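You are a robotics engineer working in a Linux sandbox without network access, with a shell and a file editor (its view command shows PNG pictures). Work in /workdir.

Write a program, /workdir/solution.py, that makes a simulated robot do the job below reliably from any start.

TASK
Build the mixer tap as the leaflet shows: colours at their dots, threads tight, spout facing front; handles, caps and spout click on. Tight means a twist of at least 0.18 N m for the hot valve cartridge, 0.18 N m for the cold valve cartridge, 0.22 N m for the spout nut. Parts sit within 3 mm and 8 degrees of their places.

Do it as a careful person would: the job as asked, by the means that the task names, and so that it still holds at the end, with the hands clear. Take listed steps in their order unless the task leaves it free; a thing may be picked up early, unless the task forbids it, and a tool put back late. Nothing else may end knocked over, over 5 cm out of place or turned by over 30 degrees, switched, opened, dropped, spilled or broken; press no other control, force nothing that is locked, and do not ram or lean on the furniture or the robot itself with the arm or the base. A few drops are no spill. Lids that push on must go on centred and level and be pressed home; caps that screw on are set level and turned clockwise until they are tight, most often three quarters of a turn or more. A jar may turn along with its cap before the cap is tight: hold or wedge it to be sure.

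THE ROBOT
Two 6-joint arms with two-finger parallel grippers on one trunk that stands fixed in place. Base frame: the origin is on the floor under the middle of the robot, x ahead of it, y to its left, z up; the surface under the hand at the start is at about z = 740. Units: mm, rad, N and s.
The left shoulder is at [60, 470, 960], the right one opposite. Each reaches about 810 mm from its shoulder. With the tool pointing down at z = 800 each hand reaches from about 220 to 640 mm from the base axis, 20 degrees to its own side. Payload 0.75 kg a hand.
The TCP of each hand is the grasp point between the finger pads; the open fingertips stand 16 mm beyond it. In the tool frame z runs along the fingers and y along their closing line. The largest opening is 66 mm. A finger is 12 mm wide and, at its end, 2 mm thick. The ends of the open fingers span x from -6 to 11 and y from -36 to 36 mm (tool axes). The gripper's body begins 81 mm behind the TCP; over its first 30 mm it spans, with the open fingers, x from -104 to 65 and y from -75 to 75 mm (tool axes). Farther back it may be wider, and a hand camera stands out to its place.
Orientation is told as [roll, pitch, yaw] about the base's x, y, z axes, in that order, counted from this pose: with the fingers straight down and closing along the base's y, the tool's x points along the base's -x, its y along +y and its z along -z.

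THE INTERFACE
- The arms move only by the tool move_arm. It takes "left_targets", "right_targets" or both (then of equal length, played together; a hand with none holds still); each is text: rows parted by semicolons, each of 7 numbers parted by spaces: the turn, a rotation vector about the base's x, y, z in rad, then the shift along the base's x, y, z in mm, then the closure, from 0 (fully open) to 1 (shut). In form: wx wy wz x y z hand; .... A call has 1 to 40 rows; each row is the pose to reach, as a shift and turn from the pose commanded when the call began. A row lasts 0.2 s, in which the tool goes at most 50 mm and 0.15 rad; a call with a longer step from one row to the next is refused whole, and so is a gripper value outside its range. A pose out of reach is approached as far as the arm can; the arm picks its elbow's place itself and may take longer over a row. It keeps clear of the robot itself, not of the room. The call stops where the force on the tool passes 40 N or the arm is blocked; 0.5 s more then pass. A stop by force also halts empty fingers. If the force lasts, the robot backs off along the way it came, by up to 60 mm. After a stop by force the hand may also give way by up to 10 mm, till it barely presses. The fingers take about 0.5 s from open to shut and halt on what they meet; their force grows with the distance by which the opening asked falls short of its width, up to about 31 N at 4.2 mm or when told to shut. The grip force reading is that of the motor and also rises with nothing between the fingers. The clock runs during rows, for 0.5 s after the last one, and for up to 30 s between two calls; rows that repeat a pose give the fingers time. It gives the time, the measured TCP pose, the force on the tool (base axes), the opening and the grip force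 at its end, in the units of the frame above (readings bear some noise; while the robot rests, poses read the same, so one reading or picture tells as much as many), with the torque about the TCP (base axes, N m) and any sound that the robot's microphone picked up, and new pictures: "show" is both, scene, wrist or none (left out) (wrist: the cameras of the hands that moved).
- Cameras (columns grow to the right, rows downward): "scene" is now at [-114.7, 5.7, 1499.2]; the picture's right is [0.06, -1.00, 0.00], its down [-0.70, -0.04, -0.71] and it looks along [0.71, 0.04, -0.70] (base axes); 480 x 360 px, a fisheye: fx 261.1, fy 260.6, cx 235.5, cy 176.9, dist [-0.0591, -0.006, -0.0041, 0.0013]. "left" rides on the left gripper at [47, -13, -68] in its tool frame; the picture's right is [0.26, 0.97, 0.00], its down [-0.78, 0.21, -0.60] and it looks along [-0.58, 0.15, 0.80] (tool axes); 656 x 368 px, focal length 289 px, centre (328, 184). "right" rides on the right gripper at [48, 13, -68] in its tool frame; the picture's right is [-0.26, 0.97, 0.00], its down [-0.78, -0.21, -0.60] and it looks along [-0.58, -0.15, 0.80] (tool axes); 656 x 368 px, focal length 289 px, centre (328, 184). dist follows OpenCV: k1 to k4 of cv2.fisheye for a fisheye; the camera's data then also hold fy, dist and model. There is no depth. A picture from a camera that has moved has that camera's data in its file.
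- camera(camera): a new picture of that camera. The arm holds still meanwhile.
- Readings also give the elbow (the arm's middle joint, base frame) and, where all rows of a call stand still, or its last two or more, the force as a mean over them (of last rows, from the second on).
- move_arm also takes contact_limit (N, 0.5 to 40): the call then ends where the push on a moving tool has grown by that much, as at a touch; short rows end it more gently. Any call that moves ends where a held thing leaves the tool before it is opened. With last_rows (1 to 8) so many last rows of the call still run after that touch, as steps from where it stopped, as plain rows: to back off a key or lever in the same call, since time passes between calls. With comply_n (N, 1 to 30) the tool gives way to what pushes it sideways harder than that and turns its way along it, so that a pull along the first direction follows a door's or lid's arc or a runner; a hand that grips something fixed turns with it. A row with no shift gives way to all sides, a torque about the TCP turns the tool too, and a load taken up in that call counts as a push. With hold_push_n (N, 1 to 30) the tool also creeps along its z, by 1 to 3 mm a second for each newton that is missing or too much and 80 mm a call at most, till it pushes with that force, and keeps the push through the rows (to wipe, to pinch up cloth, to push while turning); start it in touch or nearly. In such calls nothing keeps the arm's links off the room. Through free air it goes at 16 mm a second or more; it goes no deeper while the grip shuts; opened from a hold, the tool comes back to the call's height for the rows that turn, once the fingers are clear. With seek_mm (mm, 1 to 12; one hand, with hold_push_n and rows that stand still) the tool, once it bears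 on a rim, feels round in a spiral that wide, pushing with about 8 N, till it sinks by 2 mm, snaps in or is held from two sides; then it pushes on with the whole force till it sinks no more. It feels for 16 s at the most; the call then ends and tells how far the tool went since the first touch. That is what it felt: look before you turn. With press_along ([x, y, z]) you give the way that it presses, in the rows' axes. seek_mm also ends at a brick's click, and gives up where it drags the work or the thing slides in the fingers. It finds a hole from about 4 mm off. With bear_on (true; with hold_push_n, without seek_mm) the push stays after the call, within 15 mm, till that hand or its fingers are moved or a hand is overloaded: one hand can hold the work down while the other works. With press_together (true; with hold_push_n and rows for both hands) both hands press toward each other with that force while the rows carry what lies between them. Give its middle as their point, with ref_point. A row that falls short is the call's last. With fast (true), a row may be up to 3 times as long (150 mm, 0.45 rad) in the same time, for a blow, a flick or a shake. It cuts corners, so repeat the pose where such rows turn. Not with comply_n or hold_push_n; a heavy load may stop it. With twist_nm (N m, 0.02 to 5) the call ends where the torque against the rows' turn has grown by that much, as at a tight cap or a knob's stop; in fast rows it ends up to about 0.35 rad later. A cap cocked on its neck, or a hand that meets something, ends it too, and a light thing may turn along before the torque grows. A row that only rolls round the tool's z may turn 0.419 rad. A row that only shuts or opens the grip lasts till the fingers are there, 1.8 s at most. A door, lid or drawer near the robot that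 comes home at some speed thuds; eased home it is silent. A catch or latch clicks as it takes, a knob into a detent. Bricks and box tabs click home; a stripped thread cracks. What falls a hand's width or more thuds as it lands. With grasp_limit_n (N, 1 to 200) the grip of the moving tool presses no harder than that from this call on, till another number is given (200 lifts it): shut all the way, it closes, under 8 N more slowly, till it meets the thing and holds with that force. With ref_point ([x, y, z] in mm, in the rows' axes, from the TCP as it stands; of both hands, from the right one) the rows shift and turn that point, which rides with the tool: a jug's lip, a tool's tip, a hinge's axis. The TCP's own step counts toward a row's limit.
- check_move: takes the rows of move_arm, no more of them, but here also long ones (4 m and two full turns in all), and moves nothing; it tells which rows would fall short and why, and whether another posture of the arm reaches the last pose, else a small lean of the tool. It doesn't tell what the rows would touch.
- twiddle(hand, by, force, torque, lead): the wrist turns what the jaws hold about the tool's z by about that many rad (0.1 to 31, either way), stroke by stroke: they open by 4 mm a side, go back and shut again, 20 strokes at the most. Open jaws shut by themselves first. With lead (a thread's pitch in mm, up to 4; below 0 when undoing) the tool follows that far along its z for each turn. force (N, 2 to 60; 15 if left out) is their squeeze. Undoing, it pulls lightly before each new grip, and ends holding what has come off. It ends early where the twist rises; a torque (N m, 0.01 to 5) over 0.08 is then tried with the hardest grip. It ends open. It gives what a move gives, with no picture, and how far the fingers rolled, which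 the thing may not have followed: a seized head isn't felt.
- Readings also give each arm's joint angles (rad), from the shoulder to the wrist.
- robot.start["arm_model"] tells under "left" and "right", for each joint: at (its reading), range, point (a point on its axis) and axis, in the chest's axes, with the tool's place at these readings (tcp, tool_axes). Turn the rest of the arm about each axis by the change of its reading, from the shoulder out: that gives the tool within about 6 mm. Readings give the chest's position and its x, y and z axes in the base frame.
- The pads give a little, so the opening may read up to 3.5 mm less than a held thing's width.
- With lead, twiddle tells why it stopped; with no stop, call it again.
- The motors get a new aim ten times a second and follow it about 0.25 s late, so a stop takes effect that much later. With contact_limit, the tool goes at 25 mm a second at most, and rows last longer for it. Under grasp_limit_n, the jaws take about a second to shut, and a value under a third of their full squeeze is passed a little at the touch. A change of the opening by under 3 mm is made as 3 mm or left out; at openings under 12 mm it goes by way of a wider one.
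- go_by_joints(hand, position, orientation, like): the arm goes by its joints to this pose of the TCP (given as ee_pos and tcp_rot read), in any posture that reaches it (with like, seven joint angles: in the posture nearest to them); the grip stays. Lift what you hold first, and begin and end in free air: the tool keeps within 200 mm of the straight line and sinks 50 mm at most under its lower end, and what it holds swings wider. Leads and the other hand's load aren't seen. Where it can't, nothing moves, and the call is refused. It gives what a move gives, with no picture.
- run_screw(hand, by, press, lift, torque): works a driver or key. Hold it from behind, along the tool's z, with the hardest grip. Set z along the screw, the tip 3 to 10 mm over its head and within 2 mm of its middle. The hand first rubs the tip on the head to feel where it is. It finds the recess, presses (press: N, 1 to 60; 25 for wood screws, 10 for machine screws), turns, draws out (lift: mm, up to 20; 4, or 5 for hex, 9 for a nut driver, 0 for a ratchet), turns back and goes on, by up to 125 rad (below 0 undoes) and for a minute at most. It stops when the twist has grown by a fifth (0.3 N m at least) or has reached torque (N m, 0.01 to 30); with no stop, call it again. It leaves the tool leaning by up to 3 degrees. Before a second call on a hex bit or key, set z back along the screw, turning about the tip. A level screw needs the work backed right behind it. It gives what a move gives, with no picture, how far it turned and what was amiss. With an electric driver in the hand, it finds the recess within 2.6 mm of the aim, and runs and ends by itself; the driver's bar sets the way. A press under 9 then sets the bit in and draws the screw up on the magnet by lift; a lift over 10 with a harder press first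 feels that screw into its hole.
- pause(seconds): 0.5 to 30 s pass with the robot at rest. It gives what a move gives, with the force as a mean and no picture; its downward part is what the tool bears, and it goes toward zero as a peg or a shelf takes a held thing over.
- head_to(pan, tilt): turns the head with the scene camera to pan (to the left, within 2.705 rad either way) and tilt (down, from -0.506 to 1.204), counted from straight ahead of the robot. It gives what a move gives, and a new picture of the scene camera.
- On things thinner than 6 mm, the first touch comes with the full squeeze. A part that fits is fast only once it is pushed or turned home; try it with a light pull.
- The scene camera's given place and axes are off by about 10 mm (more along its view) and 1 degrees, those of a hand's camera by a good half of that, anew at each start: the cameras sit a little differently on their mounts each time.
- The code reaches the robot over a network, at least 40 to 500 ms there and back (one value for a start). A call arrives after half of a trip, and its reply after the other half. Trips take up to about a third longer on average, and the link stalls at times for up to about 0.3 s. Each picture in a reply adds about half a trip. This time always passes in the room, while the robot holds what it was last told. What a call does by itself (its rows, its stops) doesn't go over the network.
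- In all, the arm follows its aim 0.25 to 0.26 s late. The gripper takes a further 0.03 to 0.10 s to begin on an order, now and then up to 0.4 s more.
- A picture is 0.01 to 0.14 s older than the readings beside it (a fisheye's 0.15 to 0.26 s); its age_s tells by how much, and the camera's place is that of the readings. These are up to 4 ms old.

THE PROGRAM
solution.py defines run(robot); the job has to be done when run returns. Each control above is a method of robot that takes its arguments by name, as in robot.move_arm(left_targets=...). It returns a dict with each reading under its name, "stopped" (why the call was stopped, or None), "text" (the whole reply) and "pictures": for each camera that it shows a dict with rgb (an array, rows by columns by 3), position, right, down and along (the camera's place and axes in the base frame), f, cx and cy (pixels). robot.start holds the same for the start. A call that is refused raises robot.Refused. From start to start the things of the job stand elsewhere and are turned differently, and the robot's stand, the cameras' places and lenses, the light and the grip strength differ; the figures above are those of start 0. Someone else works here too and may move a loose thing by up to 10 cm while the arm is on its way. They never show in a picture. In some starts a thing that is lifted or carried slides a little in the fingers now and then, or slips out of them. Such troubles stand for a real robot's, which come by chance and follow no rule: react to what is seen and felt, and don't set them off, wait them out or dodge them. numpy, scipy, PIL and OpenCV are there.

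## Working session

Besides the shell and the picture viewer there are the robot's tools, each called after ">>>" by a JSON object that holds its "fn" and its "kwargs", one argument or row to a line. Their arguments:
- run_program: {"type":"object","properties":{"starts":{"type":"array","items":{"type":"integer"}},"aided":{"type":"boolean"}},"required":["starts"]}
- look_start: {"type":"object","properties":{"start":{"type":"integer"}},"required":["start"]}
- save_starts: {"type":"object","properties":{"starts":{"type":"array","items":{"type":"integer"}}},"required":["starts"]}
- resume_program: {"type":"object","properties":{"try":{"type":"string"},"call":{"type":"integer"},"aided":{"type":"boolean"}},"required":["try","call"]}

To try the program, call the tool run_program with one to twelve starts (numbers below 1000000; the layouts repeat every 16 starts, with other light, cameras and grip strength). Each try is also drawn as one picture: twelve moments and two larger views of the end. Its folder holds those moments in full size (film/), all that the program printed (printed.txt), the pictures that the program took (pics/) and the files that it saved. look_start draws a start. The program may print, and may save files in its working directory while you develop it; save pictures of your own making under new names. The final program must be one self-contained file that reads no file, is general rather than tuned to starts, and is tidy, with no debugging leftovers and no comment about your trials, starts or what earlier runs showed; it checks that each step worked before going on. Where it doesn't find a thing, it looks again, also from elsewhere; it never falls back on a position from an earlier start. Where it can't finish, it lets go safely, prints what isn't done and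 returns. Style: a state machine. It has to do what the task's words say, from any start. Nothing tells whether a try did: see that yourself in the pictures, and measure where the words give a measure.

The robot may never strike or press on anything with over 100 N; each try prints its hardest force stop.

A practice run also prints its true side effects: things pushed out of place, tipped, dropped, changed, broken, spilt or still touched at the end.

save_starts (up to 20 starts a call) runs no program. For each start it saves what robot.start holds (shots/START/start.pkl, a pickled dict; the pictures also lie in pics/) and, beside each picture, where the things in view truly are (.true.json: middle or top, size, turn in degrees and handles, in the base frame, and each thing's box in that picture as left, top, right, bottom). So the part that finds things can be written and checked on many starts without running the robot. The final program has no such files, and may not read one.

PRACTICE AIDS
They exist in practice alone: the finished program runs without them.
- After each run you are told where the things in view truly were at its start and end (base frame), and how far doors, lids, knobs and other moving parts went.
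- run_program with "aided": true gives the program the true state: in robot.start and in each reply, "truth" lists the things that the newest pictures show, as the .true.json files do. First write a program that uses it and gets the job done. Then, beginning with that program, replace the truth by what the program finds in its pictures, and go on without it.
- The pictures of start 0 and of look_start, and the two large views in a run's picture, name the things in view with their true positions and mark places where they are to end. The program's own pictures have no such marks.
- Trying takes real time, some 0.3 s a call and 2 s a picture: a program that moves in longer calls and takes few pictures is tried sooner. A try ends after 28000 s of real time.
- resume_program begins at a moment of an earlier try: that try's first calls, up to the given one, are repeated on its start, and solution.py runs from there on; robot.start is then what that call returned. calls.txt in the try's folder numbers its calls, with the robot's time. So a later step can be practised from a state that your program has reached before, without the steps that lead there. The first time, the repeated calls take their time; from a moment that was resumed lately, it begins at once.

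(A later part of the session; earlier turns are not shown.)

```bash
cd /workdir; cat src/70_job.py
```

```text
# ---------------------------------------------------------------- the job

# Heights of a part's foot: where it is clear of the tap, where it must be in line, where it rests, where it is home.
Step = namedtuple('Step', 'name y clear entry rest home')
SCREWED = {'red cartridge': .18, 'blue cartridge': .18, 'nut': .22}
RINGS = ('seal', 'gland ring')
CLICKED = ('handle', 'cap', 'spout')
THREAD_TURN = 18.7
ATTEMPTS = 12


def leaflet_steps(hot):
    ports = {'red': hot, 'blue': -hot}.items()
    return [*(Step('seal', y, 49.4, 49.4, 49.7, FLANGE_TOP) for _, y in ports),
            *(Step(colour + ' cartridge', y, 53.2, 49.4, 43.3, 38.3) for colour, y in ports),
            Step('gland ring', 0, 60.2, 60.2, BOSS_TOP, BOSS_TOP),
            Step('nut', 0, 63.3, 63.3, 53.8, 47.8),
            *(Step('shroud', y, 99.6, 63.5, 41.5, 41.5) for _, y in ports),
            *(Step(colour + ' handle', y, 99.6, 99.6, 87.5, 86) for colour, y in ports),
            *(Step(colour + ' cap', y, 115.5, 115.5, 112, 110) for colour, y in ports),
            Step('spout', 0, 68.5, 68.5, 44.5, 43)]


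State = Enum('State', 'BEGIN SURVEY CHOOSE FETCH CARRY INSERT RELEASE LAY_DOWN SCREW NUDGE ALIGN INSPECT RECOVER FINISH END')


class Job:
    """The state machine. Each state is a method that does its work and names the next state."""

    def __init__(self, robot):
        self.robot = robot
        self.arms = [Arm(robot, 'left'), Arm(robot, 'right')]
        self.bench = None
        self.steps = leaflet_steps(PORT)
        self.arm = self.move = self.held = self.gripped = self.origin = None
        self.start_step()

    def start_step(self):
        self.shunned, self.setbacks, self.fixes, self.placed, self.turned, self.fast = [], 0, 0, None, 0.0, False

    def run(self, state=State.BEGIN):
        while state != State.END:
            try:
                state = getattr(self, state.name.lower())()
            except (Setback, self.robot.Refused) as setback:
                print(f'{state.name}: {setback}')
                self.setbacks += 1
                state = State.END if state == State.FINISH else State.FINISH if self.setbacks > 2 * ATTEMPTS else State.RECOVER

    # ------------------------------------------------------------ the states

    def begin(self):
        for arm in self.arms:
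            arm.anchor(arm.joints_for(park_pose(arm)))
        self.bench = Bench(*self.overview())
        self.steps = leaflet_steps(self.bench.hot)
        for arm in self.arms:
            self.calibrate(arm)
        self.scout(self.bench.named('stand')[0].middle, 0)
        return State.SURVEY

    def survey(self):
        """Finds the parts that are missing: the head camera gives clues, and the hand cameras follow them up."""
        self.use(None)
        bench = self.bench
        clues = bench.clues(*self.overview())
        for swing in np.array([0, 45, -45]) * DEG:
            for spot in sorted(clues, key=lambda spot: -spot[1]):
                if bench.missing() and all(norm((thing.middle - spot)[:2]) > 30 for thing in bench.loose()):
                    self.scout(spot, swing)
            if not swing:
                clues += [apply(bench.body.place, [x, y, 0]) for x in (-90, 90) for y in (-130, 0, 130)]
        if not [thing for thing in bench.loose() if thing.name == self.step.name]:
            raise Setback(f'the {self.step.name} was not found')
        return State.CHOOSE

    def choose(self):
        """Plans the next move: of a part that the growing tap would shut in, or else of the step's own part."""
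        self.move = self.rescue()
        parts = [thing for thing in self.bench.loose() if thing.name == self.step.name]
        parts = [part for part in parts if norm((part.middle - self.seat(0)[:3, 3])[:2]) < 30] or parts
        if not self.move.arm and not parts:
            return State.SURVEY
        if not self.move.arm:
            astray = parts[0].name in RINGS and parts[0].middle[2] > TABLE + 30
            self.move = self.best_move(parts, self.step, direct=not astray)
        if not self.move.arm:
            self.bench.things = [thing for thing in self.bench.things if thing.fitted or not thing.kind.hue]
            raise Setback(f'neither hand can get the {self.step.name} to its place')
        return State.FETCH

    def fetch(self):
        _, arm, part, pick, _, _ = self.move
        self.use(arm)
        arm.opening = part.kind.opening
        self.travel(self.approach(pick))
        view, believed, planned = arm.look(), part.place, self.planner(part).crowding(arm, pick, part)
        self.see_fixtures(view)
        if not self.see_part(view, part):
            if not self.fast:
                self.bench.things.remove(part)
            raise Setback(f'the {part.name} is not where it was')
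        shift = twist_of(part.place @ inv(believed), part.middle)
        pick = part.place @ inv(believed) @ pick
        if norm(shift[3:]) > 6 or norm(shift[:3]) > 12 * DEG or self.planner(part).crowding(arm, pick, part) > planned + 2.5:
            return State.CHOOSE
        arm.come(pick, apply(inv(pick), part.middle))
        arm.close(part.kind.grip)
        self.gripped, arm.snapped = Thing(part.name, inv(arm.tool) @ part.place), False
        self.gripped.place[1, 3] -= self.gripped.middle[1]
        self.held, self.origin = self.gripped, part.place
        self.bench.things.remove(part)
        if self.fast:
            return State.ALIGN
        if part.name == 'spout' and upright(part.place):
            tilt = np.r_[np.cross(part.place[:3, 2], UP), 0, 0, 0]
            arm.draw(displacement(tilt, apply(part.place, 15 * UP)) @ arm.tool, self.tip, 32)
        arm.glide(raised(arm.tool, 25))
        return State.CARRY if self.move.target[2, 3] > TABLE + 30 else State.LAY_DOWN

    def carry(self):
        self.travel(peering(self.arm, self.aim(self.step.clear + 22)))
        view = self.arm.look()
        self.see_held(view)
        if not self.see_body(view):
            raise Setback("the tap's body was not seen")
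        return State.INSERT

    def insert(self):
        arm, step = self.arm, self.step
        hover = step.entry + 2.5 + 2 * norm(self.move.put[:2, 2])
        if norm(turn_of(arm.tool @ inv(self.aim(0)))) > 10 * DEG:
            self.travel(self.aim(step.clear + 22))
        arm.come(self.aim(hover + 4), self.tip, 1)
        view = arm.look()
        self.see_held(view)
        self.see_body(view, reach=0)
        arm.sink(self.aim(hover + 3), self.tip)
        arm.settle(self.aim(hover), self.tip, .5)
        if arm.sink(self.aim(step.rest), self.tip) > max(3.5, (step.entry - step.rest) / 2):
            raise Setback(f'the {step.name} does not go in')
        if step.name.endswith(CLICKED):
            arm.press(self.tip, 33)
            if not arm.snapped:
                raise Setback(f'the {step.name} does not click')
        return State.RELEASE

    def release(self):
        self.placed, self.turned, self.fast = self.move.thing, 0.0, self.step.name.endswith(CLICKED)
        self.let_go(self.seat(self.step.rest if self.step.name in SCREWED else self.step.home))
        return State.INSPECT

    def lay_down(self):
        arm, target = self.arm, self.move.target
        self.travel(seated(self.held, raised(target, 50), self.move.put))
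        self.see_held(arm.look())
        arm.come(seated(self.held, raised(target, 1), self.move.put), self.held.middle, 1.5)
        arm.sink(seated(self.held, target, self.move.put), self.held.middle)
        self.let_go(target)
        return State.CHOOSE if self.setbacks < ATTEMPTS else State.FINISH

    def screw(self):
        part, step = self.placed, self.step
        _, arm, lean, turns = self.planner(part).stroke(part)
        if not arm:
            raise Setback(f'neither hand can turn the {part.name}')
        self.use(arm)
        arm.opening = part.kind.opening
        self.travel(self.approach(grasp(part.kind, part.place, turns[0], lean)))
        self.see_body(arm.look())
        firm = 0
        while firm < 3:
            if self.turned > 2 * THREAD_TURN:
                raise Setback(f'the {part.name} does not get tight')
            start = grasp(part.kind, part.place, turns[0], lean)
            point = apply(inv(start), part.middle)
            arm.come(raised(start, 1), point, 1.2)
            arm.close(part.kind.grip)
            low, last = arm.miss(start, point)[2], 0
            for last in range(2, len(turns), 2):
                self.turned += 2 * NOTCH
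                part.place = self.seat(np.interp(self.turned, [0, THREAD_TURN], [step.rest, step.home]))
                tools = [raised(grasp(part.kind, part.place, turn, lean), low) for turn in turns[last - 1:last + 1]]
                arm.bear(tools, point, 3 if self.turned < 7 else 0, 1)
                firm += self.turned > .85 * THREAD_TURN and arm.twist > SCREWED[part.name] + .07
                if firm == 3:
                    break
            arm.set_fingers(part.kind.opening)
            if firm < 3:
                arm.follow([arm.joints_for(raised(grasp(part.kind, part.place, turn, lean), 8))
                            for turn in turns[last::-1]])
        part.place, self.fast = self.seat(step.home), True
        arm.glide(self.approach(arm.tool))
        return State.INSPECT

    def nudge(self):
        """Centres a ring that hangs on its collar, by a light pinch that takes in the round seat under it."""
        ring, seat = self.placed, Thing(self.step.name, self.seat(self.step.home - 4))
        _, arm, _, tool, _, _ = self.planner(ring).pinch(seat, ring.middle - seat.middle)
        if not arm:
            raise Setback(f'neither hand can centre the {ring.name}')
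        self.use(arm)
        arm.opening = ring.kind.opening + 4
        self.travel(self.approach(tool))
        self.see_body(arm.look())
        arm.come(tool, apply(inv(tool), seat.middle))
        arm.set_fingers(0, grasp_limit_n=6)
        arm.set_fingers(ring.kind.opening + 4)
        ring.place = self.seat(self.step.home)
        arm.glide(self.approach(arm.tool))
        return State.INSPECT

    def align(self):
        """Turns a part that has clicked on till it faces the right way."""
        self.arm.bear([seated(self.held, self.seat(self.step.home), self.arm.tool)], self.tip, 0)
        return State.RELEASE

    def inspect(self):
        """Checks that the part sits where it was put."""
        part = self.placed
        error = self.measure(part)
        if error is None and not self.fast:
            self.placed = None
            self.bench.things.remove(part)
            raise Setback(f'the {part.name} is not on the tap')
        if error is not None:
            aside, above, found = norm(error[3:5]), error[5], displacement(error, part.middle) @ part.place
            amiss = aside > 1.1 or above > 1.3 if part.name in RINGS else max(aside, abs(above)) > 3
            if (amiss or norm(error[:2]) > 6 * DEG) and not self.fast:
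                part.place, self.fixes = found, self.fixes + 1
                if part.name in RINGS and aside < 6 and self.fixes % 3:
                    return State.NUDGE
                self.placed = None
                raise Setback(f'the {part.name} does not sit on the tap')
            if abs(error[2]) > 4 * DEG and self.fixes < 3:
                part.place, self.fixes = found, self.fixes + 1
                return State.CHOOSE
        if part.name in SCREWED and not self.fast:
            return State.SCREW
        part.fitted = True
        self.steps.pop(0)
        self.start_step()
        return State.CHOOSE if self.steps else State.FINISH

    def recover(self):
        """Gets the hand free, and takes up the step again."""
        arm = self.arm
        if not self.bench or not all(arm.calibrated for arm in self.arms):
            return State.BEGIN if self.setbacks < 3 else State.FINISH
        if self.move and self.move.arm:
            self.shunned.append(self.move.put if self.held else self.move.pick)
        if self.held and (self.fast or arm.snapped and self.step.name.endswith(CLICKED)):
            self.release()
        if self.held and not arm.holds(self.held.kind.grip):
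            self.held = None
        if arm:
            if not self.held and arm.width > 5:
                arm.set_fingers(max(arm.opening, min(arm.width + 14, OPENING)))
            if arm.tool[2, 3] < TABLE + 200:
                arm.glide(raised(arm.tool if self.held else self.approach(arm.tool), 45))
            for each in self.arms if arm.adrift else ():
                each.anchor(each.q)
        if self.held:
            if self.setbacks % 3 and self.move.target[2, 3] > TABLE + 30:
                return State.CARRY
            self.move = self.move._replace(put=self.move.pick, target=self.origin)
            return State.LAY_DOWN
        return State.FINISH if self.setbacks >= ATTEMPTS else State.INSPECT if self.placed else State.SURVEY

    def finish(self):
        for step in self.steps:
            print(f'Not done: the {step.name}')
        if self.held:
            self.arm.glide(seated(self.held, self.origin, self.move.pick))
            self.let_go(self.origin)
        self.use(None)
        return State.END

    # ------------------------------------------------------------ planning

    def best_move(self, parts, step, direct=True):
        for spacing in 10, 4:
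            move = cheapest([self.planner(part).move(part, self.seat(step.rest, step), self.bench.free_spots(part),
                                                     spacing, direct) for part in parts], Move())
            if move.cost < 6 + RELAY_COST * (move.target is not None and move.target[2, 3] < TABLE + 30):
                break
        return move

    def rescue(self):
        """A move that brings a part forward which would be hard to get at when its turn comes, if there is one."""
        for part in self.bench.loose():
            turn = max(index for index, step in enumerate(self.steps) if step.name == part.name)
            if part.handy or not turn:
                continue
            now, later = self.planner(part), self.planner(part)
            later.things = [thing for thing in now.things if thing.name not in [step.name for step in self.steps[:turn]]]
            later.things += [Thing(step.name, self.seat(step.home, step)) for step in self.steps[:turn]]
            cost = later.ease(part)
            part.handy = cost < RELAY_COST + 1
            if not part.handy and now.ease(part) + RELAY_COST < cost:
                move = self.best_move([part], self.steps[turn], direct=False)
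                if move.arm:
                    return move
        return Move()

    # ------------------------------------------------------------ moving

    @property
    def step(self):
        return self.steps[0]

    def seat(self, height, step=None):
        return self.bench.body.place @ pose([0, (step or self.step).y, height])

    @property
    def tip(self):
        """The point of the held part that has to find its way: its foot, or the hole in a shroud's top."""
        return apply(self.held.place, UP * (38 if self.held.name == 'shroud' else 0))

    def aim(self, height):
        """The tool pose that has the held part's foot at a height over its seat."""
        return seated(self.held, self.seat(height), self.move.put)

    def planner(self, but=None):
        uncharted = [] if all(arm.calibrated for arm in self.arms) else [Thing('uncharted', pose([500, 0, TABLE]))]
        return Planner([thing for thing in self.bench.things if thing is not but] + uncharted, self.arms, self.shunned)

    def use(self, arm):
        """Lets one arm work, with the other one out of its way."""
        if self.arm and self.arm is not arm:
            self.travel(park_pose(self.arm))
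        self.arm = arm

    def approach(self, tool):
        starts = [self.planner().approach(self.arm, tool, self.arm.opening, room) for room in (14, 9, 4)]
        return next((start for start in starts if start is not None), raised(tool, 40))

    def travel(self, goal):
        load = apply(self.held.place, self.held.kind.corners) if self.held else NO_LOAD
        self.arm.follow(self.planner().way(self.arm, goal, load))

    def let_go(self, place):
        part = self.move.thing
        self.arm.relax()
        self.arm.set_fingers(part.kind.opening)
        part.place, self.held = place, None
        self.bench.things.append(part)
        self.arm.glide(self.approach(self.arm.tool))

    # ------------------------------------------------------------ looking

    def overview(self):
        return plan_view(self.robot.head_to(pan=0, tilt=.9)['pictures']['scene'])

    def visit(self, arms, target, distance, swing):
        """Takes a picture of a place from about that distance."""
        for farther in 1, 1.15, 1.3, 1.5:
            choices = {arm: self.planner().vantage(arm, target, distance * farther, swing) for arm in arms}
            arm = min(arms, key=lambda arm: choices[arm].cost - 1.5 * (arm is self.arm))
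            if choices[arm].tool is not None:
                self.use(arm)
                arm.opening = OPENING
                self.travel(choices[arm].tool)
                return arm.look()
        raise Setback('no hand can look at a place')

    def calibrate(self, arm):
        """Learns the camera's colours, its mount and the arm's errors from views of the tap's body."""
        body, fingers_seen = self.bench.body, False
        for swing in np.array([0, 35, -35, 15, -15]) * DEG:
            view = self.visit([arm], body.middle, 330, swing)
            arm.gain = arm.gain * table_gain(view.rgb[self.bench.bare(view, arm.camera)])
            fingers_seen = fingers_seen or arm.find_own_fingers(arm.look())
            if fingers_seen and self.see_body(arm.look(), reach=70, turns=np.arange(-9, 10, 3) * DEG):
                break
        else:
            raise Setback(f'the {arm.side} camera did not find its fingers and the body')
        arm.calibrated = True
        for swing in np.array([45, -45]) * DEG:
            self.see_body(self.visit([arm], body.middle, 250, swing), reach=20)

    def scout(self, spot, swing):
        view = self.visit(self.arms, spot, 230, swing)
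        self.see_fixtures(view)
        self.bench.discover(view, self.arm.camera)

    def masked(self, view, but):
        """The view without the pixels in which other things, or what is held, may hide a thing."""
        view, camera = copy.copy(view), self.arm.camera
        others = [thing for thing in self.bench.things if thing is not but and
                  (but is self.bench.body or norm(apply(camera, thing.middle)) < norm(apply(camera, but.middle)))]
        shells = [shape for thing in others if thing is not self.bench.body for shape in thing.shells()]
        view.hidden = view.hidden | view.cover(shells, camera, 3)
        if self.held:
            view.hidden |= view.cover(self.held.shells(), self.arm.eye, 5)
        return view

    def see_body(self, view, **search):
        body = self.bench.body
        return self.arm.sight(self.masked(view, body), body.shapes(self.arm.camera), body.middle, **search) is not None

    def see_fixtures(self, view):
        self.see_body(view)
        for thing in self.bench.things:
            if thing.name in ('block', 'stand', 'spout') and view.shows(apply(self.arm.camera, thing.middle)):
                self.see_part(view, thing)

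    def see_part(self, view, part):
        """Finds a thing near its believed place and corrects that. Tells whether it was found."""
        shift = self.arm.sight(self.masked(view, part), part.shapes(self.arm.camera), part.middle, leeway(part, 5), 24,
                               spins=spins(part))
        if shift is not None:
            part.place = shift @ part.place
        return shift is not None

    def measure(self, part):
        """The twist that takes a part on the tap from its believed place to its true one, or None if it is not seen."""
        spin = np.r_[UP * (part.kind.symmetry != ROUND) * 10 * DEG, 0, 0, 0]
        expected = spread([2, 2, .01], 2) + np.outer(spin, spin)
        weights, twists = [], []
        for swing in np.array([50, -50, 0, 90, -90]) * DEG:
            view = self.visit([self.arm] if self.arm else self.arms, part.middle, 170, swing)
            camera = self.arm.camera if self.see_body(view) else None
            if camera is not None:
                match = locate(self.masked(view, part), part.shapes(camera, True), camera, part.middle, expected, 12,
                               spins=spins(part))
                if match.share > .6 and match.count > 15:
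                    weights.append(inv(uncertainty(match, camera, part.middle, part.kind.extent) + spread(0, .2)))
                    twists.append(weights[-1] @ match.twist)
            if len(weights) == 2:
                return np.linalg.solve(sum(weights), sum(twists))
        return None

    def see_held(self, view):
        """Corrects the held part's place in the hand."""
        part, eye = self.gripped, self.arm.eye
        if not self.arm.holds(part.kind.grip):
            raise Setback(f'the {part.name} has left the fingers')
        spin = np.r_[part.place[:3, 2] * (part.kind.symmetry != ROUND) * 8 * DEG, 0, 0, 0]
        tall = part.name == 'spout'
        expected = spread([.4, 3 if tall else 1.5, .4], [1.2, .4, 1.2]) + np.outer(spin, spin)
        shapes = moved(part.shapes(eye, True), np.diag([1, part.kind.grip.squash, 1, 1]))
        swings = [np.array([0, angle * DEG, 0, 0, 0, 0]) for angle in (-12, -8, -5, -2.5, 2.5, 5, 8, 12) if tall]
        match = locate(view, shapes, eye, part.middle, 9 * expected, 30, spins=spins(part) + swings, enough=.7 if tall else .85)
        if match.share > .55:
            noise = uncertainty(match, eye, part.middle, part.kind.extent)
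            if match.twist @ np.linalg.solve(expected + noise, match.twist) > 12:
                expected = 20 * expected
            twist = expected @ np.linalg.solve(expected + noise, match.twist)
            self.held = Thing(part.name, displacement(twist, part.middle) @ part.place)


def park_pose(arm):
    return pose([170, 690 * arm.sign, 1080], attitude(1.1 * arm.sign, 0))


def run(robot):
    Job(robot).run()
```

```bash
cd /workdir; cat src/30_models.py src/50_bench.py
```

```text
# ---------------------------------------------------------------- the things and the gripper

# A box with upright rounded edges, for keeping clear of: a cylinder if its half sizes are nil.
Solid = namedtuple('Solid', 'radius low high half_x half_y x y', defaults=(0, 0, 0, 0))

# A part is held at this height on its axis, that far above the fingers' lowest corner, and keeps a share of its width.
Grip = namedtuple('Grip', 'height depth width force squash', defaults=(200, 1.0))

ROUND = 36

PORT, PLATE_TOP, DECK_TOP, FLANGE_TOP, BOSS_TOP = 76.0, 18.4, 41.2, 46.7, 57.5
DOT_X = -41.9
SPOUT_IN_STAND = pose([1.0, 0, 13.0], ry(-2 * DEG))


def circle(radius, z, x=0.0, y=0.0, count=40):
    angles = np.arange(count) * 2 * np.pi / count
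    return np.c_[x + radius * np.cos(angles), y + radius * np.sin(angles), np.full(count, z)]


def lathe(look, *profile, x=0.0, y=0.0, weight=1.0, count=40):
    return Shape(np.vstack([circle(radius, z, x, y, count) for radius, z in profile]), look, weight)


def prism(look, corners, *heights, weight=1.0):
    corners = np.array(corners, float)
    parts = np.arange(10)[:, None, None] / 10
    rim = (corners * (1 - parts) + np.roll(corners, -1, 0) * parts).reshape(-1, 2)
    return Shape(np.vstack([np.c_[rim, np.full(len(rim), z)] for z in heights]), look, weight)


def rectangle(x0, x1, y0, y1):
    return [(x0, y0), (x1, y0), (x1, y1), (x0, y1)]


def moved(shapes, frame):
    return [shape._replace(points=apply(frame, shape.points)) for shape in shapes]


def shell(solid):
    """A solid as a shape that only hides."""
    rim = circle(solid.radius + 1e-3, 0, count=16)[:, :2] @ rz(np.pi / 16)[:2, :2]
    rim += np.sign(rim) * [solid.half_x, solid.half_y] + [solid.x, solid.y]
    return Shape(np.vstack([np.c_[rim, np.full(16, z)] for z in (solid.low, solid.high)]), 'dark', 0)


class Kind:
    """A kind of thing. Its symmetry counts the turns about its axis that leave it as it was."""

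    def __init__(self, hue, shapes, solids, symmetry=1, grip=None):
        self.hue, self.shapes, self.solids, self.symmetry, self.grip = hue, shapes, solids, symmetry, grip
        self.shells = [shell(solid) for solid in solids]
        self.corners = np.vstack([shape.points for shape in self.shells])
        self.middle = UP * (grip.height if grip else 20)
        self.opening = grip.width + 10 if grip else None
        self.extent = norm(self.corners - self.middle, axis=1).max()


def body():
    angles = np.arange(-4, 5) * np.pi / 8
    end = np.c_[28.16 * np.sin(angles), 76.36 + 28.16 * np.cos(angles)]
    deck = np.vstack([end, -end])
    shapes = [prism('dark', rectangle(-54.5, 49.2, -134.2, 134.2), 0, PLATE_TOP),
              *(lathe('light', (4.4, 20.7), x=x, y=y) for x in (DOT_X, 37.0) for y in (-121.8, 121.8)),
              *(lathe('dot', (8.2, 19.4), x=DOT_X, y=y) for y in (PORT, -PORT)),
              prism('dark', deck, PLATE_TOP, DECK_TOP, weight=0), prism('deck', deck, DECK_TOP)]
    solids = [Solid(0, 0, PLATE_TOP + 2, 52, 134.2, -2.6), Solid(28.2, 0, DECK_TOP, 0, PORT)]
    for y, radius, top, collar in (PORT, 14.45, FLANGE_TOP, 11), (-PORT, 14.45, FLANGE_TOP, 11), (0, 16.76, BOSS_TOP, 11.7):
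        shapes += [lathe('brass', (radius, DECK_TOP), (radius, top - .7), (radius - .7, top), y=y),
                   lathe('brass', (collar, top), (collar, top + 2.1), (collar - .6, top + 2.7), y=y)]
        solids.append(Solid(radius, 0, top, y=y))
    return Kind(None, shapes, solids)


def holder(length, foot, height, *holes):
    shapes = [prism('wood', rectangle(-20.3, 20.3, -foot, foot), 0, 1.8),
              prism('wood', rectangle(-20.3, 20.3, -length, length), 1.8, height),
              *(lathe('hole', (9.64, height), y=y) for y in holes)]
    return Kind(None, shapes, [Solid(0, 0, 4, 20.3, foot), Solid(0, 0, height, 20.3, length)])


def cartridge(colour):
    shapes = [lathe('brass', (6.8, 0), (8.68, 1.8), (8.68, 15.75)), lathe(colour, (13.17, 15.75), (13.17, 29.3)),
              lathe(colour, (8.83, 29.3), (8.83, 35.7), (6.5, 37.8)), lathe('brass', (3.86, 37.8), (3.86, 60.5), (3.1, 61.3))]
    solids = [Solid(13.25, 15.7, 29.3), Solid(8.8, 0, 37.8), Solid(3.9, 37.8, 61.3)]
    return Kind(colour, shapes, solids, ROUND, Grip(23, 4, 26.5))


def handle(colour):
    spoke = [lathe('chrome', (4, 13), (4, 21.8), weight=.3, count=16),
             lathe('chrome', (5.6, 21.8), (5.6, 25.7), (3.2, 28), weight=.3, count=16)]
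    shapes = [lathe(colour, (12.3, 0), (12.45, 21.8), (10.5, 23.9)), lathe('not ' + colour, (4.9, 27.3), (3.7, 28.7))]
    for quarter in range(4):
        shapes += moved(spoke, pose(16.4 * UP, rz(quarter * np.pi / 2) @ ry(np.pi / 2)))
    solids = [Solid(12.5, 0, 24.6), Solid(5, 24.6, 29), Solid(5, 12, 22, 23, 0), Solid(5, 12, 22, 0, 23)]
    return Kind(colour, shapes, solids, 4, Grip(19.5, 4.5, 25))


def cap(colour):
    shapes = [lathe(colour, (9.36, 0), (9.36, 8.8), (7.9, 10.8)), lathe('white', (6.3, 11.2))]
    return Kind(colour, shapes, [Solid(9.4, 0, 11.2)], ROUND, Grip(5, 3, 18.8))


def spout():
    bend, neck, angles = 40.5, 112.5, np.linspace(0, np.pi, 17)
    rings = [circle(10.15, 30, count=24), *(circle(10.15, 0, bend, count=24) @ ry(a) + [-bend, 0, neck] for a in angles),
             circle(10.15, 106, -2 * bend, count=24)]
    shapes = [lathe('chrome', (13.2, 27), (13.2, 28.4), (11, 30), weight=2),
              *(Shape(np.vstack(pair), 'chrome', .5) for pair in zip(rings, rings[1:]))]
    solids = [Solid(10, 0, neck), Solid(13.5, 25, 30)]
    solids += [Solid(10, z - 8, z + 9, x=x) for x, _, z in (ring.mean(0) for ring in rings[3::2])]
    return Kind(None, shapes, solids, 1, Grip(95, 7, 20.2))


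KINDS = {
    'body': body(), 'block': holder(63.5, 76, 26.5, -35, 35), 'stand': holder(26.8, 43.3, 38.6), 'spout': spout(),
    'uncharted': Kind(None, [], [Solid(0, 0, 185, 300, 600)]),
    'trunk': Kind(None, [], [Solid(0, 0, 849, 191, 560), Solid(110, 0, 1000, x=60, y=470), Solid(110, 0, 1000, x=60, y=-470)]),
    'leaflet': Kind(None, [], [Solid(0, 0, 290, 10, 220, 10)]),
    'seal': Kind('dark', [lathe('dark', (14.25, 0), (14.75, .5), (14.75, 6.2), (14.25, 6.7))],
                 [Solid(14.8, 0, 6.5)], ROUND, Grip(3.8, 2.5, 29.6, 10, .535)),
    'gland ring': Kind('pale', [lathe('light', (16.85, 0), (16.85, 5.65), weight=.5), lathe('white', (16.8, 5.65)),
                                lathe('grey', (12.4, 5.65))],
                       [Solid(16.8, 0, 5.7)], ROUND, Grip(3.6, 2.3, 33.5, 10)),
    'nut': Kind('pale', [lathe('chrome', (21.95, 0), (21.95, 19), (20.5, 20.4), weight=.5), lathe('steel', (20.5, 20.4)),
                         lathe('chrome', (11.25, 20.4), weight=.5), lathe('hole', (9.7, 18.8))],
                [Solid(22, 0, 20.4)], ROUND, Grip(13, 5, 44, 24)),
    'shroud': Kind('pale', [lathe('chrome', (21.9, 0), (21.9, 2.7), (18.4, 13.1), weight=.4),
                            lathe('chrome', (18.4, 13.1), (18.4, 35), (17.35, 37.4), weight=.6),
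                            lathe('steel', (17.35, 37.4), (4.8, 38.9)), lathe('hole', (4.8, 38.9), weight=2)],
                   [Solid(22, 0, 12), Solid(18.5, 12, 38.5)], ROUND, Grip(26, 6, 36.8, 25)),
    **{f'{colour} {make.__name__}': make(colour) for colour in ('red', 'blue') for make in (cartridge, handle, cap)},
}


def finger_points(lengths):
    """The corners of a finger's three-cornered sections, that far back from its tip."""
    tip = np.array([[-1.5, 0, 16], [8.4, 0, 16], [8.4, 1.6, 16]])
    taper = np.array([[-.349, .0925, -1], [.2025, .0925, -1], [.2025, .435, -1]])
    return tip + np.multiply.outer(lengths, taper)


def finger_shapes(width, length=40):
    points = np.vstack([*finger_points(np.linspace(0, length, 16)), [-1.5, 1.6, 16]]) + [0, width / 2, 0]
    return [Shape(points * [1, side, 1], 'dark') for side in (1, -1)]


def finger_roots(width):
    return [prism('dark', rectangle(-18, 22, side * (width / 2 - 1), side * (width / 2 + 25)), -24, -20)
            for side in (1, -1)]


def crate(*spans):
    """Points on the faces of a box."""
    grid = np.stack(np.meshgrid(*(np.linspace(a, b, 2 + abs(b - a) // 17) for a, b in spans)), -1).reshape(-1, 3)
    return grid[((grid == grid.min(0)) | (grid == grid.max(0))).any(1)]


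def finger_bulk():
    """Points on the four-sided wedge that a finger needs room for."""
    lengths = np.r_[0:24:4, 24:98:9]
    sections = finger_points(lengths)
    corners = sections[:, 0] + sections[:, 2] - sections[:, 1] + np.outer(lengths.clip(0, 16), [-.07, .07, 0])
    sections = np.concatenate([sections, corners[:, None]], 1)
    return np.vstack([*sections, *(sections + np.roll(sections, 1, 1)) / 2])


FINGER = finger_bulk()
HOUSING = np.vstack([crate((-32, 32), (-75, 75), (-111, -81)), crate((36, 66), (-32, 32), (-105, -55)),
                     crate((-104, -36), (-22, 22), (-150, -95)),
                     *(circle(42, z, count=12) for z in range(-130, -231, -20))])


def fingers(opening):
    finger = FINGER + [0, opening / 2, 0]
    return np.vstack([finger, finger * [1, -1, 1]])


def pad_point(axes, depth):
    """The middle of the finger pad where it is that far above its lowest corner, in the tool's frame."""
    rim = finger_points([0, 20])[[0, 0, 1, 1, 0], [0, 1, 1, 0, 0]] * [1, 0, 1]
    height = rim @ axes[2]
    height -= height[:2].min() + depth
    cuts = np.flatnonzero(np.diff(height > 0))
    return np.mean([rim[k] + (rim[k + 1] - rim[k]) * height[k] / (height[k] - height[k + 1]) for k in cuts], 0)


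class Thing:
    """Something on the table, and where it is believed to be."""

    def __init__(self, name, place):
        self.name, self.kind, self.place = name, KINDS[name], place
        self.fitted = self.handy = False

    @property
    def middle(self):
        return apply(self.place, self.kind.middle)

    def shapes(self, camera, doubt=False):
        """Its shapes where it is. Of a part, the farthest come first and the flat ones last."""
        shapes, lens = self.kind.shapes, inv(camera @ self.place)[:3, 3]
        if self.kind.grip:
            shapes = sorted(shapes, key=lambda shape: -norm(shape.points.mean(0) - lens) * (np.ptp(shape.points[:, 2]) > 0))
        return [shape._replace(doubt=doubt) for shape in moved(shapes, self.place)]

    def shells(self):
        return moved(self.kind.shells, self.place)

    def distance(self, points):
        """How far each point lies outside the thing."""
        radius, low, high, half_x, half_y, x, y = np.array(self.kind.solids, float).T[:, :, None]
        local = ((points - self.place[:3, 3]) @ self.place[:3, :3]).T
        along, across = np.abs(local[0] - x) - half_x, np.abs(local[1] - y) - half_y
        aside = np.hypot(along.clip(0), across.clip(0)) + np.maximum(along, across).clip(max=0) - radius
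        above = np.maximum(low - local[2], local[2] - high)
        return (np.hypot(aside.clip(0), above.clip(0)) + np.maximum(aside, above).clip(max=0)).min(0)
# ---------------------------------------------------------------- what is on the table

INVENTORY = {name: 2 if name in ('seal', 'shroud') else 1 for name, kind in KINDS.items() if kind.hue}
LEAFLET_LEAN = 22 * DEG


def upright(place):
    return place[2, 2] > .9


def lying(spot, direction, kind):
    """The pose of a part on its side, with its top pointing in that direction."""
    axes = rz(direction) @ ry(np.pi / 2)
    return pose(spot + kind.solids[0].radius * UP - axes @ kind.middle, axes)


def resting_poses(name, spot):
    """The ways in which a thing may rest at a spot of the table."""
    if 'cartridge' in name:
        return [lying(spot, direction, KINDS[name]) for direction in np.arange(0, 360, 24) * DEG]
    yaws = {ROUND: [0], 4: [0, 22, 45, 67], 1: []}[KINDS[name].symmetry]
    return [pose(spot, rz(yaw * DEG)) for yaw in yaws]


def leeway(thing, shift):
    """How far a thing on the table may be from where it is believed to be."""
    if not upright(thing.place):
        tip = np.r_[np.cross(UP, thing.place[:3, 2]) * 4 * DEG, 0, 0, 0]
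        return spread([.01, .01, 10], [shift, shift, .5]) + np.outer(tip, tip)
    if thing.name == 'spout':
        return spread([1, 1, 5], [shift, shift, .7])
    return spread([.01, .01, {ROUND: .01, 4: 12, 1: 3}[thing.kind.symmetry]], [shift, shift, .2])


def spins(thing):
    """Turns about its own axis from which to search for a thing that looks different when turned."""
    angles = {4: (-33, -22, -11, 11, 22, 33)}.get(thing.kind.symmetry, ())
    return [np.r_[thing.place[:3, 2] * angle * DEG, 0, 0, 0] for angle in angles]


class Bench:
    """The table and what is known to be on it."""

    def __init__(self, view, camera):
        """Finds the table and what is fixed on it in the head camera's plan view."""
        masks = hues(view.rgb)
        green = blobs(morph(masks['green'], cv2.MORPH_OPEN, 7), 5000)
        if not green:
            raise Setback('the table was not seen')
        self.edge = cv2.convexHull(np.float32(view.on_level(pixels_of(green[0]), camera, TABLE)[:, :2]))[:, 0]
        self.things = []
        covered = morph(self.table(view, camera) & ~masks['green'], cv2.MORPH_CLOSE, 3)
        for blob in blobs(morph(covered, cv2.MORPH_OPEN, 23), 1700):
            if masks['pale'][blob].mean() > .4:
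                self.add_leaflet(view.on_level(pixels_of(blob), camera, TABLE))
            elif masks['dark'][blob].mean() > .3:
                self.add_fixture(view, camera, blob, {'body': 275})
        for blob in blobs(morph(masks['wood'] & self.bare(view, camera), cv2.MORPH_OPEN, 7), 150):
            self.add_fixture(view, camera, blob, {'block': 150, 'stand': 75})
        for name in 'body', 'stand', 'leaflet':
            if len(self.named(name)) != 1:
                raise Setback(f'the {name} was not seen')
        self.body = self.named('body')[0]
        self.things.append(Thing('spout', self.named('stand')[0].place @ SPOUT_IN_STAND))
        dots = apply(camera @ self.body.place, [[DOT_X, y, PLATE_TOP] for y in (PORT, -PORT)])
        redness = sample(view.smooth, view.project(dots)) @ [1, 0, -1]
        self.hot = PORT * np.sign(redness[0] - redness[1])

    def add_leaflet(self, points):
        y = np.unique(points[:, 1])
        x = np.array([points[points[:, 1] == column, 0].min() for column in y])
        foot = x < np.percentile(x, 30) + 25
        for slack in 20, 10, 10:
            slope, offset = np.polyfit(y[foot], x[foot], 1)
            foot = np.abs(x - slope * y - offset) < slack
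        middle = (y[foot].min() + y[foot].max()) / 2
        axes = rz(-np.arctan(slope)) @ ry(LEAFLET_LEAN)
        self.things.append(Thing('leaflet', pose([slope * middle + offset, middle, TABLE], axes)))

    def add_fixture(self, view, camera, blob, lengths):
        """Adds the one of some oblong things, with these lengths, that a patch shows."""
        points = view.on_level(pixels_of(blob), camera, TABLE + 14)[:, :2]
        name = min(lengths, key=lambda name: abs(lengths[name] - np.ptp(points[:, 1])))
        thing = Thing(name, pose([*(points.min(0) + points.max(0)) / 2, TABLE]))
        match = locate(view, thing.shapes(camera), camera, thing.middle, spread([.001, .001, 2], [12, 12, .001]), 6)
        if match.share > .3 and abs(lengths[name] - np.ptp(points[:, 1])) < 50:
            thing.place = displacement(match.twist * [0, 0, 1, 1, 1, 0], thing.middle) @ thing.place
            self.things.append(thing)

    def inside(self, point):
        """How far a point lies within the table's edge."""
        return cv2.pointPolygonTest(self.edge, (float(point[0]), float(point[1])), True)

    def named(self, name):
        return [thing for thing in self.things if thing.name == name]

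    def loose(self):
        return [thing for thing in self.things if thing.kind.grip and not thing.fitted]

    def missing(self):
        return [name for name, count in INVENTORY.items() if len(self.named(name)) < count]

    def free_spots(self, but=None):
        """Spots of the table that are well clear of everything, those that both arms reach best first."""
        grid = np.dstack([*np.mgrid[240:640:20, -400:401:20], np.full((20, 41), TABLE)]).reshape(-1, 3)
        room = np.min([thing.distance(grid + 5 * UP) for thing in self.things if thing is not but], 0)
        room = np.minimum(room, [self.inside(spot) + 10 for spot in grid])
        reach = np.max([norm(grid - shoulder(sign), axis=1) for sign in (1, -1)], 0)
        spots = []
        for spot in grid[np.argsort(reach + 5 * (75 - room).clip(0) + 1000 * (room < 45))]:
            if len(spots) < 4 and all(norm(spot - other) > 70 for other in spots):
                spots.append(spot)
        return spots

    def cover(self, view, camera, but=None, margin=3):
        """The pixels that known things take up."""
        shells = [shape for thing in self.things if thing is not but for shape in thing.shells()]
        return view.cover(shells, camera, margin)

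    def table(self, view, camera):
        return morph(view.cover([prism('dark', self.edge, TABLE)], camera), cv2.MORPH_ERODE, 9)

    def bare(self, view, camera, margin=3):
        """The pixels in which nothing known hides the table."""
        return self.table(view, camera) & ~view.hidden & ~self.cover(view, camera, margin=margin)

    def clues(self, view, camera):
        """The spots where the plan view shows something unknown. Forgets the parts that have left their places."""
        green = np.float32(hues(view.rgb)['green'] & self.table(view, camera))[..., None] + np.full(3, 1e-4, np.float32)
        ratio = view.smooth * cv2.GaussianBlur(green, (0, 0), 9) / cv2.GaussianBlur(view.rgb * green + 1e-6, (0, 0), 9)
        odd = (ratio.max(2) > 1.13) | (ratio.min(2) < .75)
        for thing in self.loose():
            area = view.cover(thing.shells(), camera, 1)
            if thing.kind.hue and odd[area].mean() < .12:
                self.things.remove(thing)
        patches = blobs(morph(odd & self.bare(view, camera), cv2.MORPH_CLOSE, 5), 14)
        spots = [view.on_level(pixels_of(patch).mean(0), camera, TABLE + 8) for patch in patches if patch.sum() < 900]
        return [spot for spot in spots if self.inside(spot) > 20 and spot[0] < 800 and abs(spot[1]) < 620]

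    def discover(self, view, camera):
        """Adds the missing parts that a hand camera's picture shows on the table."""
        free = self.bare(view, camera, 5)
        if free.sum() < 3000:
            return
        masks = hues(view.rgb * table_gain(view.rgb[free]))
        for hue in 'red', 'blue', 'pale', 'dark':
            for blob in blobs(morph(masks[hue] & free, cv2.MORPH_CLOSE, 5), 40)[:8]:
                names = [name for name in INVENTORY if KINDS[name].hue == hue]
                if free[blob].mean() < .5 or not set(names) & set(self.missing()):
                    continue
                thing = self.identify(view, camera, blob & free, names)
                if thing and thing.name in self.missing():
                    self.things.append(thing)
                    free &= ~view.cover(thing.shells(), camera, 5)

    def identify(self, view, camera, blob, names):
        """The part whose outline best fits a patch of colour, if any does."""
        pixels, best, found = pixels_of(blob), .55, None
        for name in names:
            height = 13 if 'cartridge' in name else .7 * max(solid.high for solid in KINDS[name].solids)
            spot = view.on_level((pixels.min(0) + pixels.max(0)) / 2, camera, TABLE + height) - height * UP
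            if norm(apply(camera, spot)) > 360:
                continue
            for place in resting_poses(name, spot):
                thing = Thing(name, place)
                match = locate(view, thing.shapes(camera), camera, thing.middle, leeway(thing, 6),
                               0 if 'cartridge' in name else 14)
                thing.place = displacement(match.twist, thing.middle) @ place
                area = view.cover(thing.shells(), camera, 2)
                whole = not (area & view.hidden).any() and not area[[0, -1]].any() and not area[:, [0, -1]].any()
                apart = all(other.distance(thing.middle[None]) > thing.kind.grip.width / 2 - 4 for other in self.things)
                score = match.share * area[blob].mean() ** .5 * whole * apart
                if score > best:
                    best, found = score, thing
        return found
```

```bash
cd /workdir; cat src/40_arm.py
```

```text
# ---------------------------------------------------------------- one arm

OPENING = 66.0
STIFFNESS = np.array([45.0, 265.0, 227.0, 10.0, 37.0, 10.0]) * 1000

# The arm's errors: joint zeros, the shoulder's place, the tool's mount, and a rest that depends on the posture.
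ERROR_SPREAD = np.r_[np.array([2.5, .7, .7, 3, 3, 4]) * DEG, 20, 20, 3,
                     [.3 * DEG] * 3, [.5] * 3, [.15 * DEG] * 3, [.5] * 3]
POSTURAL = slice(15, 21)


def friction(q):
    """How far each joint's command lies off the joint at rest, and how much farther it must lie to move it."""
    stretch = UPPER_ARM * np.sin(q[1] + ELBOW_OFFSET) + FOREARM * np.sin(q[1] + q[2])
    return (np.array([0, 1 - .055 * stretch, -6.5, 0, -1, 0]) / 1000,
            np.array([2.5, 8 + .02 * stretch, 7, 2, 3, 2]) / 1000)


class Setback(Exception):
    """A step did not go as planned."""


class Arm:
    """An arm that learns its own errors from what its camera sees and steers round its friction."""

    def __init__(self, robot, side):
        self.robot, self.side, self.sign = robot, side, 1 if side == 'left' else -1
        self.errors, self.doubt = np.zeros(len(ERROR_SPREAD)), np.diag(ERROR_SPREAD ** 2)
        self.opening, self.trim, self.snapped = OPENING, np.zeros(6), False
        self.read(robot.start)
        self.command = self.last_sighting = self.q
        self.adrift, self.calibrated = True, False
        picture = robot.start['pictures'][side]
        self.eye = camera_of(picture) @ forward(self.q, self.sign)
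        self.gain = np.ones(3)

    def read(self, reply):
        """Takes in a reply. The joint readings are coarse, so the tool's position refines them."""
        q, position = np.delete(reply[self.side + '_joint angles'], 2), np.array(reply[self.side + '_ee_pos'])
        lever = slopes(lambda angles: forward(angles, self.sign), q, position)[3:]
        miss = position - forward(q, self.sign)[:3, 3]
        self.q = q + lever.T @ np.linalg.solve(lever @ lever.T + 200 ** 2 * np.eye(3), miss)
        self.width = reply[self.side + '_width']
        self.force = np.array(reply[self.side + '_wrist_force'])
        self.snapped |= any(sound in reply.get('text', '') for sound in ('snap', 'click'))
        self.reply = reply

    def tool_at(self, q, errors=None):
        errors = self.errors if errors is None else errors
        tool = forward(q + errors[:6], self.sign) @ pose(errors[12:15], turn_by(errors[9:12]))
        return pose(tool[:3, 3] + errors[6:9] + errors[18:21], turn_by(errors[15:18]) @ tool[:3, :3])

    def joints_for(self, tool):
        errors = self.errors
        tool = pose(tool[:3, 3] - errors[6:9] - errors[18:21], turn_by(-errors[15:18]) @ tool[:3, :3])
        q = inverse(tool @ inv(pose(errors[12:15], turn_by(errors[9:12]))), self.sign) - errors[:6]
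        return wrap(q)

    @property
    def tool(self):
        return self.tool_at(self.q)

    @property
    def camera(self):
        """Takes the base frame to the camera's axes."""
        return self.eye @ inv(self.tool)

    def radial(self, point):
        return bearing(point[:2] - shoulder(self.sign)[:2])

    # ------------------------------------------------------------ moving

    def send(self, commands, pace=1.0, **options):
        """Commands the joints through these angles, in rows as long as the pace allows."""
        path = [self.command]
        for target in commands:
            start, count = path[-1], 1
            while True:
                steps = list(np.linspace(start, target, count + 1))
                tools = [forward(q, self.sign) for q in steps]
                stride = max(max(norm(a[:3, 3] - b[:3, 3]) / 48, norm(turn_of(a @ inv(b))) / .145)
                             for a, b in zip(tools, tools[1:])) / pace
                if stride <= 1:
                    break
                count = max(count + 1, int(count * stride))
            path += steps[1:]
        path = path[1:] + path[-1:]
        for first in range(0, len(path), 40):
            piece, origin = path[first:first + 40], forward(self.command, self.sign)
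            rows = [np.r_[twist_of(forward(q, self.sign) @ inv(origin), origin[:3, 3]), 1 - self.opening / OPENING]
                    for q in piece]
            text = ';'.join(' '.join(f'{value:.5f}' for value in row) for row in rows)
            self.read(self.robot.move_arm(**{self.side + '_targets': text}, **options))
            self.command = piece[-1]
            if self.reply['stopped'] or 'out of reach' in self.reply['text']:
                self.command, self.adrift = self.q, True
                raise Setback(f"the {self.side} arm was stopped: {self.reply['stopped'] or 'out of reach'}")

    def lead(self, path, torque):
        """The commands that draw the joints along a path, each ahead of its joint by the friction's play."""
        commands, q = [], self.q
        for target in path:
            sag, play = friction(target)
            moving = np.abs(target - q) > .0008
            way = np.where(moving, np.sign(target - q), np.tanh(torque / 500))
            commands.append(target + sag + play * way + torque / STIFFNESS)
            q = np.where(moving, target, q)
        return commands

    def follow(self, path, pace=1.0):
        """Goes along a path of joint angles through free air."""
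        self.trim = np.zeros(6)
        self.send(self.lead(path, np.zeros(6)), pace)
        if np.abs(self.q - path[-1]).max() > .08:
            self.adrift = True
            raise Setback(f'the {self.side} arm fell short')

    def anchor(self, q):
        """Goes to these joint angles by an absolute order, from which all later ones count."""
        tool = forward(q, self.sign)
        angles = Rotation.from_matrix(tool[:3, :3] @ FINGERS_DOWN).as_euler('xyz')
        self.read(self.robot.go_by_joints(hand=self.side, position=list(tool[:3, 3]), orientation=list(angles),
                                          like=list(np.insert(q, 2, 0))))
        self.command, self.adrift = q, False

    def line(self, tool, start=None):
        """Joint angles along the straight way to a pose."""
        start = self.tool if start is None else start
        twist = twist_of(tool @ inv(start), start[:3, 3])
        count = int(max(norm(twist[:3]) / .1, norm(twist[3:]) / 15)) + 1
        tools = [displacement(twist * k / count, start[:3, 3]) @ start for k in range(1, count + 1)]
        return [self.joints_for(tool).clip(JOINT_LOW, JOINT_HIGH) for tool in tools]

    def glide(self, tool, pace=.4):
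        self.follow(self.line(tool), pace)

    def fine(self, q, twist, pivot):
        """The change of the shoulder's and the wrist's joints that best gives a twist, above all its shift."""
        weights, used, change = np.r_[10, 10, 10, 1, 1, 1.0], [1, 3, 4, 5], np.zeros(6)
        lever = slopes(self.tool_at, q, pivot) * weights[:, None]
        change[used] = np.linalg.lstsq(lever[:, used], twist * weights, rcond=None)[0]
        return np.clip(change, -.08, .08)

    def steer(self, tool, point, kept=(0, 2)):
        """A small exact move: the shoulder lowers a point of the tool, and the wrist keeps it over its place."""
        miss = twist_of(tool @ inv(self.tool), apply(self.tool, point))
        miss[5] = min(miss[5], 0)
        change = self.fine(self.q, miss, apply(tool, point))
        target = self.q + change
        command = self.lead([target], np.zeros(6))[0] + self.trim
        command[list(kept)] = self.command[list(kept)]
        if change[1] > .0008:
            command[1] = max(command[1] - .002, self.command[1] + change[1])
        else:
            command[1] = min(self.command[1], self.q[1] + friction(self.q)[0][1] + .012)
        self.send([command], .1)
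        self.trim[3:] = np.clip(self.trim[3:] + .4 * (target - self.q)[3:], -.015, .015)

    def relax(self):
        """Stops pressing on anything."""
        self.send([self.q + friction(self.q)[0]], .1)

    def miss(self, tool, point):
        return apply(self.tool, point) - apply(tool, point)

    def settle(self, tool, point, slack):
        """Steers a point of the tool down onto its place."""
        heights = [np.inf] * 2
        for _ in range(6):
            *aside, above = self.miss(tool, point)
            if above < 1 and norm(aside) < slack - min(above, 0) / 3 or 3 < above > heights[-2] - 2:
                break
            heights.append(above)
            self.steer(tool, point)
        *aside, above = self.miss(tool, point)
        if norm(aside) > 2.5 or above > 3:
            raise Setback(f'the {self.side} hand did not get to its place')

    def come(self, tool, point, slack=.7):
        """Lowers a point of the tool onto its place. The waist and the elbow, which stick most, arrive first."""
        q = self.joints_for(tool)
        self.glide(self.tool_at(q + self.fine(q, np.r_[0, 0, 0, 12 * UP], apply(tool, point))))
        self.steer(raised(tool, 4), point, kept=())
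        self.settle(tool, point, slack)

    def sink(self, tool, point):
        """Lowers a point of the tool till it is at its place or bears on something, and tells how far above it is."""
        above, stalls = self.miss(tool, point)[2], 0
        while above > .5 and stalls < 2:
            self.steer(raised(tool, max(above - 4, -1)), point)
            above, before = self.miss(tool, point)[2], above
            stalls = stalls + 1 if before - above < .6 else 0
        return above

    def press(self, point, most):
        """Presses a point of the tool down ever harder till something snaps. The elbow is left to its friction."""
        start, base, (sag, play) = self.tool, self.q, friction(self.q)
        down = self.fine(base, np.r_[0, 0, 0, -UP], apply(start, point))
        lever, brace = -slopes(self.tool_at, base, apply(start, point))[5], np.zeros(6)
        for force in range(6, most + 1, 3):
            if self.snapped:
                break
            target = base - down * self.miss(start, point)[2]
            brace += (target - self.q) * [.5, 0, 0, .5, .5, 0]
            torque = force * lever
            self.send([target + brace + sag + play * np.tanh(torque / 500) * [1, 1, -.2, 1, 1, 1] + torque / STIFFNESS], .1)

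    def bear(self, tools, point, force, pace=.1):
        """Goes through some poses while a point of the tool presses down with a force."""
        path = [self.joints_for(tool) for tool in tools]
        self.send(self.lead(path, -force * slopes(self.tool_at, path[-1], apply(tools[-1], point))[5]), pace)

    def draw(self, start, point, height):
        """Draws a point of the tool straight up out of a hole. Where it binds, it eases off and then pulls harder."""
        for pull in 3, 6, 9, 12:
            rise, before = self.miss(start, point)[2], -np.inf
            while rise > before + 3:
                if rise > height:
                    return
                self.bear([raised(start, rise + step) for step in (1.5, 9)], point, -pull)
                rise, before = self.miss(start, point)[2], rise
            self.follow([self.q], .2)
        raise Setback(f'the {self.side} hand cannot draw the part out')

    def set_fingers(self, opening, **options):
        self.opening = opening
        self.send([self.command], **options)

    def holds(self, grip):
        return self.opening == 0 and grip.width * grip.squash - 6 < self.width < grip.width + 3

    def close(self, grip):
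        self.set_fingers(0, grasp_limit_n=grip.force)
        if not self.holds(grip):
            raise Setback(f'the {self.side} fingers did not close well on the part')

    @property
    def twist(self):
        """The torque in N m that the hand exerts about the upright, from how far its last joint lags."""
        return abs((self.command - self.q)[5] * STIFFNESS[5] / 1000 / self.tool[2, 2])

    # ------------------------------------------------------------ seeing

    def look(self):
        picture = self.robot.camera(camera=self.side)['pictures'][self.side]
        view = View(picture['rgb'] * self.gain, picture['f'], [picture['cx'] - .5, picture['cy'] - .5])
        view.hidden = view.cover(finger_shapes(self.width, 75), self.eye, 4)
        return view

    def find_own_fingers(self, view):
        """Learns how the camera sits from where it sees the fingers."""
        twist = np.zeros(6)
        for reaches in (40, 30, 25, 20, 15, 10), (6, 4, 3, 2, 2):
            view.hidden = view.cover(finger_roots(self.width), self.eye @ displacement(twist, np.zeros(3)), 2)
            match = fit(view, finger_shapes(self.width), self.eye, np.zeros(3), spread(.4, 6), reaches, twist)
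            twist = match.twist
        if match.share > .8:
            self.eye = self.eye @ displacement(twist, np.zeros(3))
        return match.share > .8

    def sight(self, view, shapes, pivot, looseness=np.zeros((6, 6)), reach=12, **search):
        """Finds shapes near their expected place and learns from it. Gives their own displacement, or None."""
        kept = np.exp(-norm(self.q - self.last_sighting) ** 2 / .5)
        fading = np.ones(len(self.errors))
        fading[POSTURAL] = kept
        self.errors, self.last_sighting = self.errors * fading, self.q
        self.doubt = self.doubt * np.outer(fading, fading) + np.diag(ERROR_SPREAD ** 2 * (1.02 - fading ** 2) * (fading < 1))
        lever = -slopes(lambda errors: self.tool_at(self.q, errors), self.errors, pivot)
        expected = lever @ self.doubt @ lever.T + looseness + spread(.03, .05)
        match = locate(view, shapes, self.camera, pivot, expected, reach, **search)
        if match.share < .5 or match.count < 15:
            return None
        gain = self.doubt @ lever.T @ inv(expected)
        seen = self.camera @ displacement(match.twist, pivot)
        self.errors = self.errors + gain @ match.twist
        self.doubt = self.doubt - gain @ (expected - inv(match.information)) @ gain.T
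        return inv(self.camera) @ seen

    def viewpoint(self, target, heading, lean, distance, row=100):
        """The tool pose from which the camera has the target in that row of its picture."""
        axes, ray = attitude(heading, lean), np.array([0, (row - 184) / 289, 1])
        return pose(target - axes @ apply(inv(self.eye), ray / norm(ray) * distance), axes)
```

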